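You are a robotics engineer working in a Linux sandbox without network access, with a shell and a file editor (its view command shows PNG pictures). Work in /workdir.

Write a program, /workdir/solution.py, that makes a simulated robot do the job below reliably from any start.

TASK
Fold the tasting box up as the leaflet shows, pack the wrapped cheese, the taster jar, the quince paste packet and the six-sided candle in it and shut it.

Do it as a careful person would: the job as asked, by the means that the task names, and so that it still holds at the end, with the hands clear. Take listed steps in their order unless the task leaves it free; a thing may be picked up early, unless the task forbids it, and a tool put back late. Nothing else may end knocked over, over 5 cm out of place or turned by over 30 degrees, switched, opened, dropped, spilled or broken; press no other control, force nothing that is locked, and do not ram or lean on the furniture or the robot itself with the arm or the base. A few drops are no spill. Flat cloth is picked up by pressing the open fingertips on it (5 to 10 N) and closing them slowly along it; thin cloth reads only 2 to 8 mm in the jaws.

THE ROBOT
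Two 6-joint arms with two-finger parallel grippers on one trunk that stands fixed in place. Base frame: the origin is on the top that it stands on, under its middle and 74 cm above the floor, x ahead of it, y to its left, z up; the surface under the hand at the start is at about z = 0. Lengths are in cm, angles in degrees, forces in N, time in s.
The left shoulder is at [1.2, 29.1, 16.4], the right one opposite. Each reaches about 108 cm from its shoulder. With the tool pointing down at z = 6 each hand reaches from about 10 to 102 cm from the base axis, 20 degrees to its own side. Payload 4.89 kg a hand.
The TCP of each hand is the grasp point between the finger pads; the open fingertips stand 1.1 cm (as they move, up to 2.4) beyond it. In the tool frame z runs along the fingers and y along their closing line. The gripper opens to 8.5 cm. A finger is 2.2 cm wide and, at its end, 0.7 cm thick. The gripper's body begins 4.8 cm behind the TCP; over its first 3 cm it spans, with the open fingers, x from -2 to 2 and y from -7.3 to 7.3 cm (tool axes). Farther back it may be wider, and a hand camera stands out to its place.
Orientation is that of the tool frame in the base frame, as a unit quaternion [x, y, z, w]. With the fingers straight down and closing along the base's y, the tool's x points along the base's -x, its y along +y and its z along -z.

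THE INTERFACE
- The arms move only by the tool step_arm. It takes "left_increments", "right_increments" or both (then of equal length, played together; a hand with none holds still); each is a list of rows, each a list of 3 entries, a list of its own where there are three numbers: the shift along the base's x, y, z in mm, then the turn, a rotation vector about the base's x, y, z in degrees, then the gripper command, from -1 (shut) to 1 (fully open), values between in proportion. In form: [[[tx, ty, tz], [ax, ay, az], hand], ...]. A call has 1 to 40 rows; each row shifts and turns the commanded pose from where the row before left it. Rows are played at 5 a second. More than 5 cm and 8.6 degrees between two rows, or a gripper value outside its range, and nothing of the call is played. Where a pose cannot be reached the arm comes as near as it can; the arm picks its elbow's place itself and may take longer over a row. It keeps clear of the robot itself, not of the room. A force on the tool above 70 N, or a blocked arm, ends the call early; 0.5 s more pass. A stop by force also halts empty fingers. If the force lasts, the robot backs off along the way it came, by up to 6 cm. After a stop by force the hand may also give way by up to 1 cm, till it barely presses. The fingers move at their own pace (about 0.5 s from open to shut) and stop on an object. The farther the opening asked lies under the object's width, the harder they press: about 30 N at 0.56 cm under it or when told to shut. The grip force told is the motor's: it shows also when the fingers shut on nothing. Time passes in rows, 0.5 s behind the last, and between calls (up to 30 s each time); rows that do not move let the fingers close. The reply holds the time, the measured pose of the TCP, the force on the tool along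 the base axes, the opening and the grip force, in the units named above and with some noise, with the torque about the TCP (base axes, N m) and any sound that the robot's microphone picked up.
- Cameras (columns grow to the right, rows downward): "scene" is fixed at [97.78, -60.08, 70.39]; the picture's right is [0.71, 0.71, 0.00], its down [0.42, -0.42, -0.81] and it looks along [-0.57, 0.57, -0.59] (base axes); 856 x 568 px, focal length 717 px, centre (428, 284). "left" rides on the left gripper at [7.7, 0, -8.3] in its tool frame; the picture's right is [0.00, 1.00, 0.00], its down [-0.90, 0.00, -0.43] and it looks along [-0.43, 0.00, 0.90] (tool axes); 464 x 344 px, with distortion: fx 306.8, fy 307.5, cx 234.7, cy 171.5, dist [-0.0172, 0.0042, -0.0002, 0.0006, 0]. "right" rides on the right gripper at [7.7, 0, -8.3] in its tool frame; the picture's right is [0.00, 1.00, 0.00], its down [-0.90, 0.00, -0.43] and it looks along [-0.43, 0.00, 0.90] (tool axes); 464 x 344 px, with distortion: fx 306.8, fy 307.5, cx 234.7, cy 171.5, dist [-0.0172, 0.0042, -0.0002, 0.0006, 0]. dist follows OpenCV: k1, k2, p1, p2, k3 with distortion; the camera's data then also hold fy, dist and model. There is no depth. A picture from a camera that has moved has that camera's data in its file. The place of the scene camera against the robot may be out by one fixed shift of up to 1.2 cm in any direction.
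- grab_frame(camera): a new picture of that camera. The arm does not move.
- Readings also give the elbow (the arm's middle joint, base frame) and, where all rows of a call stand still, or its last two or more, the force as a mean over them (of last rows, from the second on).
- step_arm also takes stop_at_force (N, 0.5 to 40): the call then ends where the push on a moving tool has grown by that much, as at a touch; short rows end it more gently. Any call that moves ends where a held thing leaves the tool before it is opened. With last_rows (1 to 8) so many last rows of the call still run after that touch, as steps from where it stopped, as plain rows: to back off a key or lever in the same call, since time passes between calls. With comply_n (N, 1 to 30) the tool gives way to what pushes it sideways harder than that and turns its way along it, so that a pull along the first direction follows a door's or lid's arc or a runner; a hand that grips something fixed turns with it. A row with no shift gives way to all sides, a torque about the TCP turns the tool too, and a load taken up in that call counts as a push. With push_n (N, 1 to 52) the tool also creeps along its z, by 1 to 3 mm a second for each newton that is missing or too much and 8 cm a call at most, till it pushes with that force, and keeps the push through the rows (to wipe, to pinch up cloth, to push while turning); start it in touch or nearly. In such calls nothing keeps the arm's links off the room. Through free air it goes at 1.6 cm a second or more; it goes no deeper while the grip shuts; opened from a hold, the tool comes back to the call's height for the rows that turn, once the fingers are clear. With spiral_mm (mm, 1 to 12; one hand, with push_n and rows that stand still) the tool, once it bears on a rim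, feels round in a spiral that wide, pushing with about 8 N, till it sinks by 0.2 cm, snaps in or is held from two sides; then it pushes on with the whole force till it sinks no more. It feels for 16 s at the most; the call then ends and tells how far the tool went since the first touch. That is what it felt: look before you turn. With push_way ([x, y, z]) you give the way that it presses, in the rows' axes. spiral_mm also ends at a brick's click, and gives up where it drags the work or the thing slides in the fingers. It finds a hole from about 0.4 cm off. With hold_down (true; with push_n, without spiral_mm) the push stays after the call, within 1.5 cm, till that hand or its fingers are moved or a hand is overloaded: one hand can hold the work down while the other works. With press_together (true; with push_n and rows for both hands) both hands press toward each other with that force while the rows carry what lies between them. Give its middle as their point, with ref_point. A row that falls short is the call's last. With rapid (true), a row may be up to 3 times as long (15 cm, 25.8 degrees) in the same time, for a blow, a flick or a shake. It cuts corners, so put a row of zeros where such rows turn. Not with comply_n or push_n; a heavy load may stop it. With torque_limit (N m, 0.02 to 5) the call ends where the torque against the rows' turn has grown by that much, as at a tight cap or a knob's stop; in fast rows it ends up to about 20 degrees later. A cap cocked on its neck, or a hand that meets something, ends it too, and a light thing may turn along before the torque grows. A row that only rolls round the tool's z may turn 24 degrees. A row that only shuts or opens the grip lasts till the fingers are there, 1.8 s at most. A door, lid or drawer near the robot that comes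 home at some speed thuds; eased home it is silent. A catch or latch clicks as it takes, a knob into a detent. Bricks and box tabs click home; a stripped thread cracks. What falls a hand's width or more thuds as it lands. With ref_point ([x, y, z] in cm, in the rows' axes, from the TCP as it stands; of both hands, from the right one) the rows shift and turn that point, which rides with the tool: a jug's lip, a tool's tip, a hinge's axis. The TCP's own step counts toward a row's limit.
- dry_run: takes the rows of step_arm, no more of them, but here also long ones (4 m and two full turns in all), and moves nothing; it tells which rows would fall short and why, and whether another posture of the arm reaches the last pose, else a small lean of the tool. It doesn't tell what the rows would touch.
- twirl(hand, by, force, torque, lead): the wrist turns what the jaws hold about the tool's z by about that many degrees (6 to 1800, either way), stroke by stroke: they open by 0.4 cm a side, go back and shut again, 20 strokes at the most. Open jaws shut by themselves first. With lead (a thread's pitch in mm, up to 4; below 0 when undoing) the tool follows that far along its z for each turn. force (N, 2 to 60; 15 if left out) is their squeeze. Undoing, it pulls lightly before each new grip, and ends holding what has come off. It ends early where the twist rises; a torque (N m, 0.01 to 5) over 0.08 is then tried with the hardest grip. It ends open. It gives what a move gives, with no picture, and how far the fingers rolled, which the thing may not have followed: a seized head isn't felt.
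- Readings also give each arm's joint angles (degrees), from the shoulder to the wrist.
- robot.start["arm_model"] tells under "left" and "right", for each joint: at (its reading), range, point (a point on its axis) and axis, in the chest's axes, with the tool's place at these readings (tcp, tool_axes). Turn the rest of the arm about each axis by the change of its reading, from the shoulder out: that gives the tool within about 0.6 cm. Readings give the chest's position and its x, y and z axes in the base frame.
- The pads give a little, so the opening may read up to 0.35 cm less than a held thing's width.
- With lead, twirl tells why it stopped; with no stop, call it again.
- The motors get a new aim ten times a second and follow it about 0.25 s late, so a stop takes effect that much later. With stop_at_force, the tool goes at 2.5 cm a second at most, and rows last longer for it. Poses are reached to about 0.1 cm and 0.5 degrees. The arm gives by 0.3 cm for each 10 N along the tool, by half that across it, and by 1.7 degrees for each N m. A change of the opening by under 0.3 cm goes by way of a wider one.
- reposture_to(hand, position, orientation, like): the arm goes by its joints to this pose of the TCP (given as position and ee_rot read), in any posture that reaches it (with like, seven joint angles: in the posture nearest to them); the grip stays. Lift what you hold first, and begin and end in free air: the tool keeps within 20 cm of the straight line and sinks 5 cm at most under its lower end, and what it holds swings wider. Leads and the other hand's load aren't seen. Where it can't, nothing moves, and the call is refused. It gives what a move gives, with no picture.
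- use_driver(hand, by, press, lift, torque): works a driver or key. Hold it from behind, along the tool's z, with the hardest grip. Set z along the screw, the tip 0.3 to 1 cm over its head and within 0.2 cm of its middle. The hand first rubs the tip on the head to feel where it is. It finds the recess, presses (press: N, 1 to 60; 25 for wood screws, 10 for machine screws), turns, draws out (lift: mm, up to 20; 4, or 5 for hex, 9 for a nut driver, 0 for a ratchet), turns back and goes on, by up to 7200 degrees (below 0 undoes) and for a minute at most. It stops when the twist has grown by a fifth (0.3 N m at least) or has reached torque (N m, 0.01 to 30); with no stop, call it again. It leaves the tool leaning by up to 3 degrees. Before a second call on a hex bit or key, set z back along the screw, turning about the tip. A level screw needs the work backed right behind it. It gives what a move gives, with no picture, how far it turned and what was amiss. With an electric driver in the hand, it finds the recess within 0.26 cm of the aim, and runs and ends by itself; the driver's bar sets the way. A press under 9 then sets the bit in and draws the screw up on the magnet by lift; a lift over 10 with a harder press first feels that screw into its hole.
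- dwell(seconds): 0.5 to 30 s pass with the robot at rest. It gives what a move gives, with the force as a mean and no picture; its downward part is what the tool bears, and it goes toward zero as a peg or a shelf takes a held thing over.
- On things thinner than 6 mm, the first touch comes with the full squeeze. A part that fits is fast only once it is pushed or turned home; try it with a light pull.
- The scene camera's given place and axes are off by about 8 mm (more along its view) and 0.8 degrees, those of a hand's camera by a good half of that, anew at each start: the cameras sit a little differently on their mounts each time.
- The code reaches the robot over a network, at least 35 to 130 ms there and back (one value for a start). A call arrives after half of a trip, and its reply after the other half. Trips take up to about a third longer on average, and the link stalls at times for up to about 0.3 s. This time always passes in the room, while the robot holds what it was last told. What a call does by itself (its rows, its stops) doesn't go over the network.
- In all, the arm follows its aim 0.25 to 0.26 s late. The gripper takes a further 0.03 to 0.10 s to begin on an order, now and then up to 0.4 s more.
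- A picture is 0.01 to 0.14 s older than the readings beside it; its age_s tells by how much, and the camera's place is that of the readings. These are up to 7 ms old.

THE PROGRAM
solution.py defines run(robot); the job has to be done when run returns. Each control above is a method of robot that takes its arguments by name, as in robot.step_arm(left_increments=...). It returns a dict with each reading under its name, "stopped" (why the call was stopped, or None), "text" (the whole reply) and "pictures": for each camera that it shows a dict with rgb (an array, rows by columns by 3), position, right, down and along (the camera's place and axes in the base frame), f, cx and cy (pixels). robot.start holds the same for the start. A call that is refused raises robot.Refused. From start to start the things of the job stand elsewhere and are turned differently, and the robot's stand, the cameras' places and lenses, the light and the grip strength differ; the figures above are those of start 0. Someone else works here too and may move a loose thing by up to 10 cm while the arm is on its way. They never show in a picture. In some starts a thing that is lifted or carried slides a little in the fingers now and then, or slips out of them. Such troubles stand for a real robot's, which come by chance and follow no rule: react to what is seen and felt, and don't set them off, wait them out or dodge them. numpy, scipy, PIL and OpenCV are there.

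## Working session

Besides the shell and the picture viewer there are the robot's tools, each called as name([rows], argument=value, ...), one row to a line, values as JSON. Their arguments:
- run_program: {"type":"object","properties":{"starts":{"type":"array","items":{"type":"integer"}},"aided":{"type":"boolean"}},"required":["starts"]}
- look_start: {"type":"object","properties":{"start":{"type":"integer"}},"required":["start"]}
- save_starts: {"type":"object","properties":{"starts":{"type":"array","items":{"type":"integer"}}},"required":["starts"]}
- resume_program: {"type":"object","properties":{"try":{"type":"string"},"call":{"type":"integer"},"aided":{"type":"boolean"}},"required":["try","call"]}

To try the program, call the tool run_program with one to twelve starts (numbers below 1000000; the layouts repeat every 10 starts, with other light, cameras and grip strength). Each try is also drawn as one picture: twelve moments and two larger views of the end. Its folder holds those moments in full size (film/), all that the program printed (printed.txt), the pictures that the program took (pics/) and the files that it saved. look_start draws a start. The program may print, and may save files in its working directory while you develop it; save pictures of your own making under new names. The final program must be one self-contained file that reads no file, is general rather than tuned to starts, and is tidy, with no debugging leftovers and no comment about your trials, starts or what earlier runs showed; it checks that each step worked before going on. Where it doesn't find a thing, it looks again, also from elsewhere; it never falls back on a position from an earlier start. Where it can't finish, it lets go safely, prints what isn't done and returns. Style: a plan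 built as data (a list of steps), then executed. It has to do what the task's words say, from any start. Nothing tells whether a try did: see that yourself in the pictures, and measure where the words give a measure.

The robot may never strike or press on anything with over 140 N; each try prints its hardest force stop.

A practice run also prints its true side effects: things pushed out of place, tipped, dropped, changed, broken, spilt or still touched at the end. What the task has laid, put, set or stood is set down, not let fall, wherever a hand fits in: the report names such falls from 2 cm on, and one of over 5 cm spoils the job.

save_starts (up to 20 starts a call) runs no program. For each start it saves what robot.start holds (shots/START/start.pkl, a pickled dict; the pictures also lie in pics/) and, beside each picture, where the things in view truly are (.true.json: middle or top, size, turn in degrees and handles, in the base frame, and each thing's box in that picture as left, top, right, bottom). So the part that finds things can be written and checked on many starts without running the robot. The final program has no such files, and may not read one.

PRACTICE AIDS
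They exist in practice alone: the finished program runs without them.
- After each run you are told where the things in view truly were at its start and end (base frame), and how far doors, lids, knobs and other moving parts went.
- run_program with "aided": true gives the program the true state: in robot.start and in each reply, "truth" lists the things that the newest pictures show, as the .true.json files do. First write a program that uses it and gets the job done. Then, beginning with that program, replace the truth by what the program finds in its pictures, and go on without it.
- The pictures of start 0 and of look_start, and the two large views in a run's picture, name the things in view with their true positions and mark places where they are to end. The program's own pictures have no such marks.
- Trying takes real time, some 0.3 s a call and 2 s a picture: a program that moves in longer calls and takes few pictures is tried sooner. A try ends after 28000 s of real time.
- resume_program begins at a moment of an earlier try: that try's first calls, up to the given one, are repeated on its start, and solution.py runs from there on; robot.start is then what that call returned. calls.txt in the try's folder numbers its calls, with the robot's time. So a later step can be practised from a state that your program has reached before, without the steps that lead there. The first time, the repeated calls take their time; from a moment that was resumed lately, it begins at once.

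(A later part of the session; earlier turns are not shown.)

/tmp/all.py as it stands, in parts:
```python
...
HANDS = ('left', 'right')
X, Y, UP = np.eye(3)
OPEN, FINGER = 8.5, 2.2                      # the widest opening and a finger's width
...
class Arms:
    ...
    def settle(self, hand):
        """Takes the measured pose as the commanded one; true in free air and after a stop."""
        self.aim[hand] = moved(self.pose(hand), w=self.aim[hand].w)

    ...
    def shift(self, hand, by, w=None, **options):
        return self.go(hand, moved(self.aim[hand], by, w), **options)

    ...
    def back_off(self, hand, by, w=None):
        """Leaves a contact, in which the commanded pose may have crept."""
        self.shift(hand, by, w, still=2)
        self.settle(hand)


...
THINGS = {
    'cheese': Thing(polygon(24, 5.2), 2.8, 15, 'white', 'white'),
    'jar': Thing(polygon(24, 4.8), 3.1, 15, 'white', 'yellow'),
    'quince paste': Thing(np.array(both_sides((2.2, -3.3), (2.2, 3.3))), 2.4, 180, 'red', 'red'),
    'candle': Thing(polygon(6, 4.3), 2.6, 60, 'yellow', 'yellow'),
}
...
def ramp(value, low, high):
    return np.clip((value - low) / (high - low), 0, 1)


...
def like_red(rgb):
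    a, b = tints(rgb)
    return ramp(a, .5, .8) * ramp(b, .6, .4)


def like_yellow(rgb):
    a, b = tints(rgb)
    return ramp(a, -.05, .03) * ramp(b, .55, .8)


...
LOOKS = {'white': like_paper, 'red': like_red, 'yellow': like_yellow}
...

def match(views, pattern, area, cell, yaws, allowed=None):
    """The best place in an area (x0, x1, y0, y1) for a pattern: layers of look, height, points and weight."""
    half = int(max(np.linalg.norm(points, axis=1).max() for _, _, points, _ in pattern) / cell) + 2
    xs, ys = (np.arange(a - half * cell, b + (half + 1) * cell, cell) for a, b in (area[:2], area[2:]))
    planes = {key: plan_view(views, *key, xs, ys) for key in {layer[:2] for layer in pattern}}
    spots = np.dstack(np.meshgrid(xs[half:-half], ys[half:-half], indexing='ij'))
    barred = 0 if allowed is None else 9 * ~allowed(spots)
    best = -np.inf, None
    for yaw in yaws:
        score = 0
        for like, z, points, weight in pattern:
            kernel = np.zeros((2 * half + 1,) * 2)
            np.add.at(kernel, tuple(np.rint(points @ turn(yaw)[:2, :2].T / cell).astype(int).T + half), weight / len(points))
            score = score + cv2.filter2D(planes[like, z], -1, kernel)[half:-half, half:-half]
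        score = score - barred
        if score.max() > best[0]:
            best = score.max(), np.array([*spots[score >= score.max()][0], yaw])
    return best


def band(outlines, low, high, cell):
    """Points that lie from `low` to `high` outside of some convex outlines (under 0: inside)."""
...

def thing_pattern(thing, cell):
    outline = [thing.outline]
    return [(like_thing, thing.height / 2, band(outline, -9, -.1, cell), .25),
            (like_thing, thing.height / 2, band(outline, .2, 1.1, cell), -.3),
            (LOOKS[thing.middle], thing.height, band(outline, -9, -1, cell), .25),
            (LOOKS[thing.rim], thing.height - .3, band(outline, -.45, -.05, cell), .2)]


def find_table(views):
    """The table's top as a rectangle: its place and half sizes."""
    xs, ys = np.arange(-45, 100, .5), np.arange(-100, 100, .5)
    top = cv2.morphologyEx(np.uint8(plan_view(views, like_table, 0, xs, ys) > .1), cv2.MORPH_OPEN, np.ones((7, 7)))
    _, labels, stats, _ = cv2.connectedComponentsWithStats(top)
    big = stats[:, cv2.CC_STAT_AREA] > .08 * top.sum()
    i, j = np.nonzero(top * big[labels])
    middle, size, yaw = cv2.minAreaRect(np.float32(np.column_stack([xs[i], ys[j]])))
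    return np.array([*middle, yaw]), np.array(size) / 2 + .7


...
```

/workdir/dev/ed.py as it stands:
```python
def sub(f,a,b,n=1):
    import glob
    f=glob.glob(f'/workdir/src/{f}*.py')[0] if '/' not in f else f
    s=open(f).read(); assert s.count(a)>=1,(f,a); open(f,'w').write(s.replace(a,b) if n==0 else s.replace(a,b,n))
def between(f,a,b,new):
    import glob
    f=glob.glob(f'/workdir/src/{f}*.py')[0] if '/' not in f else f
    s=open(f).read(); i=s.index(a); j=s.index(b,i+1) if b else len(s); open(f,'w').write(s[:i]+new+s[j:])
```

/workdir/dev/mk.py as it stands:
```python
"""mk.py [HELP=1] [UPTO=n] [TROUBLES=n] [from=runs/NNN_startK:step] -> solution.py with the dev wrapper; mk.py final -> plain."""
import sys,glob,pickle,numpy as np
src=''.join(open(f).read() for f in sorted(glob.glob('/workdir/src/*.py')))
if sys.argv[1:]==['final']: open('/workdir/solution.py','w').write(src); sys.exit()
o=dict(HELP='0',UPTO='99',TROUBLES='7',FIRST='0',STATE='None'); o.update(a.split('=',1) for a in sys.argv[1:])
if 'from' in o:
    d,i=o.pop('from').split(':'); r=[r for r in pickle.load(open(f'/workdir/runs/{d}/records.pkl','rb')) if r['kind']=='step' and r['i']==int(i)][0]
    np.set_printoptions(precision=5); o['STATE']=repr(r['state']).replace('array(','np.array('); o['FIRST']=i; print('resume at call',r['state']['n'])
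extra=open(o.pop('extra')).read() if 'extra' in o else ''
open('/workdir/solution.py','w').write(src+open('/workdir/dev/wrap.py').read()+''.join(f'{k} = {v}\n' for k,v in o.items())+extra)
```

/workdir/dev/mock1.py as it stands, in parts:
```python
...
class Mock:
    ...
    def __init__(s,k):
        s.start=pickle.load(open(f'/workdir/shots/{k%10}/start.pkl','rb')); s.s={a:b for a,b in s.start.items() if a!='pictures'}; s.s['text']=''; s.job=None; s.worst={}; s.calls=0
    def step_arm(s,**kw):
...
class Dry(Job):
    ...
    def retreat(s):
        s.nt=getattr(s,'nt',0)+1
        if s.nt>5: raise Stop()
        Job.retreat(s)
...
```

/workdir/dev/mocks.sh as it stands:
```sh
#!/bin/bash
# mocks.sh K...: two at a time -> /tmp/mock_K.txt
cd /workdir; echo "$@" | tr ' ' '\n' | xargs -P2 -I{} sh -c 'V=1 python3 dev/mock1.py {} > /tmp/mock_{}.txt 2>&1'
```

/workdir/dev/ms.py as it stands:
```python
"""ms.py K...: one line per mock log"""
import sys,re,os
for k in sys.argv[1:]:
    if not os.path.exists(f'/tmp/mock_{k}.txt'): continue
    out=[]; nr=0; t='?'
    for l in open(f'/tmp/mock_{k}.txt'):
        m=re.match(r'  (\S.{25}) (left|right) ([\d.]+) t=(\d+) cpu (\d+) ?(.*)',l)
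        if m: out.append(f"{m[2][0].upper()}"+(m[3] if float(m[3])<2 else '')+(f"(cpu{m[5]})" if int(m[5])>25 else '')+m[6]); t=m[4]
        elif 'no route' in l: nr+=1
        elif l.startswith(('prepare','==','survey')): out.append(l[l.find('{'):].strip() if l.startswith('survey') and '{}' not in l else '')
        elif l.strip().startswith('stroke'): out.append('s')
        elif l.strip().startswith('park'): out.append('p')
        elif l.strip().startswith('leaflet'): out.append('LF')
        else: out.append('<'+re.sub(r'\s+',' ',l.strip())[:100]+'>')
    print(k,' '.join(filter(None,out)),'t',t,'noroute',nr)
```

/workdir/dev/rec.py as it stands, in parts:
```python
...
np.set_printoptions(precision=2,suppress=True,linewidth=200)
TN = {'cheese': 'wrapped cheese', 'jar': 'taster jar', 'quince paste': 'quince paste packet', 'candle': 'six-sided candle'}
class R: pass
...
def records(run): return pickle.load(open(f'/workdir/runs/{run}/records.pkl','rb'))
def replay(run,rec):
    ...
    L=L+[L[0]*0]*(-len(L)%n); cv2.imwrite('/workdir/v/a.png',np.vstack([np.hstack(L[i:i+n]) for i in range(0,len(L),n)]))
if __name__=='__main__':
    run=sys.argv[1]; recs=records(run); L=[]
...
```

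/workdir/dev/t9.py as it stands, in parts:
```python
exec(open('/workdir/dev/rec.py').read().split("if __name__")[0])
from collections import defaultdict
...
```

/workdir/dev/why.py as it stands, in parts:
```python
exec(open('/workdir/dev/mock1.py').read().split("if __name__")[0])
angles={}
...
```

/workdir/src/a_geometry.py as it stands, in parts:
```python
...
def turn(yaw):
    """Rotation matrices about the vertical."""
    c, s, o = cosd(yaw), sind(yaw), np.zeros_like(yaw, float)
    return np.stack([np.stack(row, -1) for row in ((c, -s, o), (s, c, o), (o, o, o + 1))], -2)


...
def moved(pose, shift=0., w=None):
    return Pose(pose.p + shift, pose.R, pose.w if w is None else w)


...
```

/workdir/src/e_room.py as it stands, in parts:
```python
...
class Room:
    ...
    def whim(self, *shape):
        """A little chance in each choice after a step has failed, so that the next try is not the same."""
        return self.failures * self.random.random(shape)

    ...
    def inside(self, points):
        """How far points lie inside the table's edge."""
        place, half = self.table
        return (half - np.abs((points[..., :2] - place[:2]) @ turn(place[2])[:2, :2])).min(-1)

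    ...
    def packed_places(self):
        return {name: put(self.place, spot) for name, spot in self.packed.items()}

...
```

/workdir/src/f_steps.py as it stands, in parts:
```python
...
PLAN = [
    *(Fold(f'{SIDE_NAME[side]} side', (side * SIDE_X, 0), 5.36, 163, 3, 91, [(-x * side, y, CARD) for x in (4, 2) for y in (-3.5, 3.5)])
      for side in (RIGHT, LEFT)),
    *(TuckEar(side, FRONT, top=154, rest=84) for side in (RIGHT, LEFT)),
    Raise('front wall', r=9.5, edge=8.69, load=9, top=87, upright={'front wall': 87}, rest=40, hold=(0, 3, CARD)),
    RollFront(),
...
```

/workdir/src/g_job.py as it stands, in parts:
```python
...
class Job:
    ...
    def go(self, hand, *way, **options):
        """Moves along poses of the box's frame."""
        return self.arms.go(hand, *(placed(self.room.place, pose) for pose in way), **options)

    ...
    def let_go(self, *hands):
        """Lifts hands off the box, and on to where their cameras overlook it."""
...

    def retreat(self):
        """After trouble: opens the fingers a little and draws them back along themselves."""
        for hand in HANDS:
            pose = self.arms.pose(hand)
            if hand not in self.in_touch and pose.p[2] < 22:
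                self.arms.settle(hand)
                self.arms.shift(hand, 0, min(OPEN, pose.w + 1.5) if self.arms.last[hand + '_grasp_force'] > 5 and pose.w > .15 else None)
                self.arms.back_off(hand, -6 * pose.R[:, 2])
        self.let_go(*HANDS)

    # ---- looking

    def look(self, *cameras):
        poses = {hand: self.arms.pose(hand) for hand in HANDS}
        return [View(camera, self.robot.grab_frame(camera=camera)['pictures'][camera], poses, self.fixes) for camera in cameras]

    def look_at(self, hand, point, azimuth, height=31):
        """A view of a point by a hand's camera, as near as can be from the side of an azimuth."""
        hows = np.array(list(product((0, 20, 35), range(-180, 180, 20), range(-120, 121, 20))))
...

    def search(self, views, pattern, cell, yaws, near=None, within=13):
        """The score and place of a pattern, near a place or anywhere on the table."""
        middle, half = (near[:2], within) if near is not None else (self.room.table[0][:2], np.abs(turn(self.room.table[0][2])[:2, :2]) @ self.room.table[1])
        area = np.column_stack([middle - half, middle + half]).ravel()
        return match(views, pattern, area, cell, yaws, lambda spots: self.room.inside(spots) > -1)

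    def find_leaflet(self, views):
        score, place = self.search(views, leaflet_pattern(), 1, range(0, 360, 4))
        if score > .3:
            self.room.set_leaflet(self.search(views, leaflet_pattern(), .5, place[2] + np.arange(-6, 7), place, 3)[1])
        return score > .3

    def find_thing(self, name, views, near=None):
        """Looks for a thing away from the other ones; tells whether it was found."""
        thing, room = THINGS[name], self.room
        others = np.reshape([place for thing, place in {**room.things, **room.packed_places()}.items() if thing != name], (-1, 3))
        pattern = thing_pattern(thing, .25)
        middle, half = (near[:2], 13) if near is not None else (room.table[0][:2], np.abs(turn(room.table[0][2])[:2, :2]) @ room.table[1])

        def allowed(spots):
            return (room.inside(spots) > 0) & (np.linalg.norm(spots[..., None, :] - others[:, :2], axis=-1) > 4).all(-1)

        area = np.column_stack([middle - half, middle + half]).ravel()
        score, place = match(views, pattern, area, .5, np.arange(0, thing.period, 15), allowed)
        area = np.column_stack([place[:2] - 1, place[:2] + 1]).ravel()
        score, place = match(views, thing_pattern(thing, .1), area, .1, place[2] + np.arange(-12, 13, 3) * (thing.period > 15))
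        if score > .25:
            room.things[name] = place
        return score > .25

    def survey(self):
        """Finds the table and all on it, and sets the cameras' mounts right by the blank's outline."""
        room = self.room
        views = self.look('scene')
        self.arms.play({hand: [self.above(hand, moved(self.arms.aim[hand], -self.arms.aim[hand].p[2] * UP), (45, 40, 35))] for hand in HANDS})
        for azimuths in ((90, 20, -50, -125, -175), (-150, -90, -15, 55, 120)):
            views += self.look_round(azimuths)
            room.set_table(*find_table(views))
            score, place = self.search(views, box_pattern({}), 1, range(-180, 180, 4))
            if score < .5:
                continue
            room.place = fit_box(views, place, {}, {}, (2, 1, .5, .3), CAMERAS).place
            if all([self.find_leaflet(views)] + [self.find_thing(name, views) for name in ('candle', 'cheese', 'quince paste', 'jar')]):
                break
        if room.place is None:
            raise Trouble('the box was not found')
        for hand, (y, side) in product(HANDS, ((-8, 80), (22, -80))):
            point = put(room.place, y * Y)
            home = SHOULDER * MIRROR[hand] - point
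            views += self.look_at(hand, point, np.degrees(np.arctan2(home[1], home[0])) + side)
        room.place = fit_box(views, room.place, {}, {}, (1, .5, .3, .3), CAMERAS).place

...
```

```bash
cd /workdir; python3 - <<'E'
exec(open('dev/ed.py').read())
sub('d_',"return ramp(a, .5, .8) * ramp(b, .6, .4)","return ramp(a - b, .1, .35) * ramp(a, .15, .3)")
sub('d_',"return ramp(a, -.05, .03) * ramp(b, .55, .8)","return ramp(a, -.12, -.02) * ramp(b, .2, .35) * ramp(b - 1.5 * a, .08, .26) * ramp(rgb[..., 0], 45, 85)")
between('d_','def thing_pattern','def find_table','''def thing_pattern(thing, cell, shape=1.):
    """The colours of a thing's top and, with the weight `shape`, its outline against the table."""
    outline, middle, rim = [thing.outline], LOOKS[thing.middle], LOOKS[thing.rim]
    return [(like_thing, thing.height / 2, band(outline, -9, -.1, cell), .3 * shape),
            (like_thing, thing.height / 2, band(outline, .2, 1.1, cell), -.4 * shape),
            (middle, thing.height, band(outline, -9, -1, cell), .35),
            (rim, thing.height - .3, band(outline, -.45, -.05, cell), .35),
            (rim, thing.height * .7, band(outline, .3, 1.1, cell), -.3)]


''')
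between('g_','    def find_thing','    def survey','''    def find_thing(self, name, views, near=None):
        """Looks for a thing away from the other ones; tells whether it was found."""
        thing, room = THINGS[name], self.room
        others = [place for known, place in {**room.things, **room.packed_places()}.items() if known != name]
        place = self.search(views, thing_pattern(thing, .25), .5, np.arange(0, thing.period, 15), near, 13, others)[1]
        place = self.search(views, thing_pattern(thing, .1), .1, place[2] + np.arange(-12, 13, 3) * (thing.period > 15), place, 1)[1]
        found = self.search(views, thing_pattern(thing, .1, 0), .1, place[2:], place, .2)[0] > .35
        if found:
            room.things[name] = place
        return found

''')
between('g_','    def search(self','    def find_leaflet','''    def search(self, views, pattern, cell, yaws, near=None, within=13, taken=()):
        """The score and place of a pattern, near a place or anywhere on the table, but not at places that are taken."""
        def allowed(spots):
            apart = np.linalg.norm(spots[..., None, :] - np.reshape(taken, (-1, 3))[:, :2], axis=-1)
            return (self.room.inside(spots) > -1) & (apart > 4).all(-1)

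        middle, half = self.room.table
        middle, half = (middle, np.abs(turn(middle[2])[:2, :2]) @ half) if near is None else (near, within)
        return match(views, pattern, np.column_stack([middle[:2] - half, middle[:2] + half]).ravel(), cell, yaws, allowed)

''')
sub('g_',"            apart = np.linalg.norm(spots[..., None, :] - np.reshape(taken, (-1, 3))[:, :2], axis=-1)\n            return (self.room.inside(spots) > -1) & (apart > 4).all(-1)",
"            off = np.linalg.norm(spots[..., None, :] - np.reshape(taken, (-1, 3))[:, :2], axis=-1)\n            return (self.room.inside(spots) > -1) & (off > 4).all(-1)")
sub('d_',"def match(views, pattern, area, cell, yaws, allowed=None):","def match(views, pattern, area, cell, yaws, allowed):")
sub('d_',"barred = 0 if allowed is None else 9 * ~allowed(spots)","barred = 9 * ~allowed(spots)")
E
cat > dev/t8.py <<'E'
"""thing vision on recorded looks: score, error, and the best false match"""
exec(open('/workdir/dev/rec.py').read().split("if __name__")[0])
def test(j,name,V,near,P):
    global match
    m=match; sc=[]
    def match(*a,**k): r=m(*a,**k); sc.append(r); return r
    j.find_thing(name,V,near); e=sc[1][1]-P; p=THINGS[name].period; e[2]=(e[2]+p/2)%p-p/2 if p>15 else 0; t=f'{name[:3]} {sc[2][0]:.2f} e{np.hypot(*e[:2]):.1f}'+(f'/{e[2]:.0f}' if p>15 else '')
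    j.room.things['x']=P; j.find_thing(name,V,near); match=m
    return t+f' f{sc[5][0]:.2f}'
for run in sys.argv[1:]:
    recs=records(run); step=None; out=[]
    for i,rec in enumerate(recs):
        if rec['kind']=='step': step=rec['i']
        if rec['kind']=='thing' or rec['kind']=='measure' and step in range(12,16):
            rec['state']['packed']={}; j,V=replay(run,rec); name=rec.get('name') or PLAN[step].thing
            tp=lambda n:np.array([*rec['T'][TN[n]]['centre'][:2],rec['T'][TN[n]]['yaw']+90*(n=='quince paste')])
            if TN[name] not in rec['T']: continue
            P=tp(name); near=rec.get('near',P)
            if rec['kind']=='measure':
                V=[min(V[:2],key=lambda v:np.linalg.norm(v.position-P*[1,1,0]))]
            if step is not None:
                for n in THINGS:
                    if n!=name and n not in j.room.things: j.room.things[n]=tp(n)
            out.append(('B:' if rec['kind']=='measure' else 'S:' if near is None else '')+test(j,name,V,near,P))
    print(run,' | '.join(out),flush=True)
E
python3 dev/t8.py 049_start4 049_start5 047_start5 049_start6 049_start9 2>&1 | tail; ls runs | tail -32 | tr '\n' ' '
```

```text
049_start4 S:can 0.73 e0.3/3 f0.17 | S:che 0.94 e0.1 f0.34 | S:qui 0.83 e0.1/-2 f0.15 | S:jar 0.71 e0.2 f0.29 | jar 0.72 e0.1 f0.06 | jar 0.68 e0.0 f0.10 | che 0.94 e0.1 f0.48 | B:che 0.94 e0.1 f0.47 | jar 0.77 e0.0 f0.30 | B:jar 0.69 e0.1 f0.00 | qui 0.40 e1.1/-2 f0.21 | qui 0.82 e0.1/0 f0.38 | B:qui 0.76 e0.2/3 f0.38 | can 0.95 e0.0/0 f0.17 | B:can 0.99 e0.3/-3 f0.08
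049_start5 S:can 0.83 e0.2/-2 f-0.08 | S:che 0.83 e0.1 f0.31 | S:qui 0.71 e0.3/2 f0.10 | S:jar 0.86 e0.1 f0.30 | can 0.90 e0.3/-2 f0.07 | can 0.90 e0.2/3 f0.03 | che 0.99 e0.0 f0.51 | B:che 0.99 e0.1 f0.15 | jar 0.82 e0.1 f0.16 | B:jar 0.73 e0.1 f0.28 | qui 0.78 e0.0/-1 f0.37 | B:qui 0.72 e0.2/-1 f0.40 | qui 0.71 e0.8/-1 f0.44 | B:qui 0.75 e0.3/-1 f0.36
047_start5 can 0.90 e0.3/-2 f0.07 | che 0.99 e0.1 f0.51 | B:che 0.99 e0.1 f0.15 | jar 0.86 e0.1 f0.07 | B:jar 0.73 e0.1 f0.15 | qui 0.76 e0.1/-1 f0.35 | B:qui 0.73 e0.1/0 f0.16 | can 0.97 e0.1/-3 f-0.05 | B:can 0.98 e0.2/-1 f0.15
049_start6 S:can 0.81 e0.7/5 f-0.05 | S:che 0.97 e0.1 f0.33 | S:qui 0.79 e0.1/-1 f0.15 | S:jar 0.87 e0.2 f0.28 | che 0.96 e0.1 f0.52
049_start9 S:can 0.97 e0.1/-2 f0.04 | S:che 0.72 e0.7 f0.44 | S:qui 0.75 e0.0/1 f0.31 | S:jar 0.73 e0.1 f0.30
035_start7 035_start8 035_start9 036_start0 036_start1 036_start2 036_start3 036_start4 036_start5 036_start6 036_start7 036_start8 036_start9 037_start1 038_start5 038_start6 039_start5 039_start6 040_start6 041_start6 042_start5 042_start6 043_start5 044_start5 045_start5 046_start5 047_start5 048_start5 049_start4 049_start5 049_start6 049_start9 
```

```bash
cd /workdir; python3 - <<'E'
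exec(open('dev/ed.py').read())
sub('g_',"place, .2)[0] > .35","place, .2)[0] > .56")
between('g_','    def retreat(self','    # ---- looking','''    def retreat(self):
        """After trouble: sets down what is held, opens the fingers a little and draws them back along themselves."""
        for hand in HANDS:
            pose, grips = self.arms.pose(hand), self.arms.last[hand + '_grasp_force'] > 5
            if hand not in self.in_touch and pose.p[2] < 32:
                self.arms.settle(hand)
                if grips and pose.w > 3:
                    self.arms.go(hand, moved(self.arms.aim[hand], -pose.p[2] * UP), speed=.5, still=0, stop_at_force=4)
                self.arms.shift(hand, 0, min(OPEN, pose.w + 1.5) if grips and pose.w > .15 else None)
                self.arms.back_off(hand, -6 * pose.R[:, 2])
        self.let_go(*HANDS)

''')
sub('/workdir/dev/mock1.py',"s.s['text']=''; s.job","s.s['text']=''; s.s['left_grasp_force']=s.s['right_grasp_force']=0; s.job")
E
python3 dev/mk.py; cp -r src /tmp/src_050; nohup bash dev/mocks.sh $(seq 10 69) >/dev/null 2>&1 &
sleep 45; python3 dev/ms.py 10 11 12 13
```

```text
10 s L s L R R R s R L L L L L L L L p L L L L <left 0 calls 319> t 858 noroute 2
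11 s s L R s R s R R R L L L s L R L L p L L L L s L <left 0 calls 345> t 946 noroute 2
12 L L1.9 s R R L R L L L L p s L L R L R R L s L <left 0 calls 317> t 871 noroute 10
13 L s L R p s R L R L L s L L L L L L L p L L s L <left 0 calls 334> t 902 noroute 3
```

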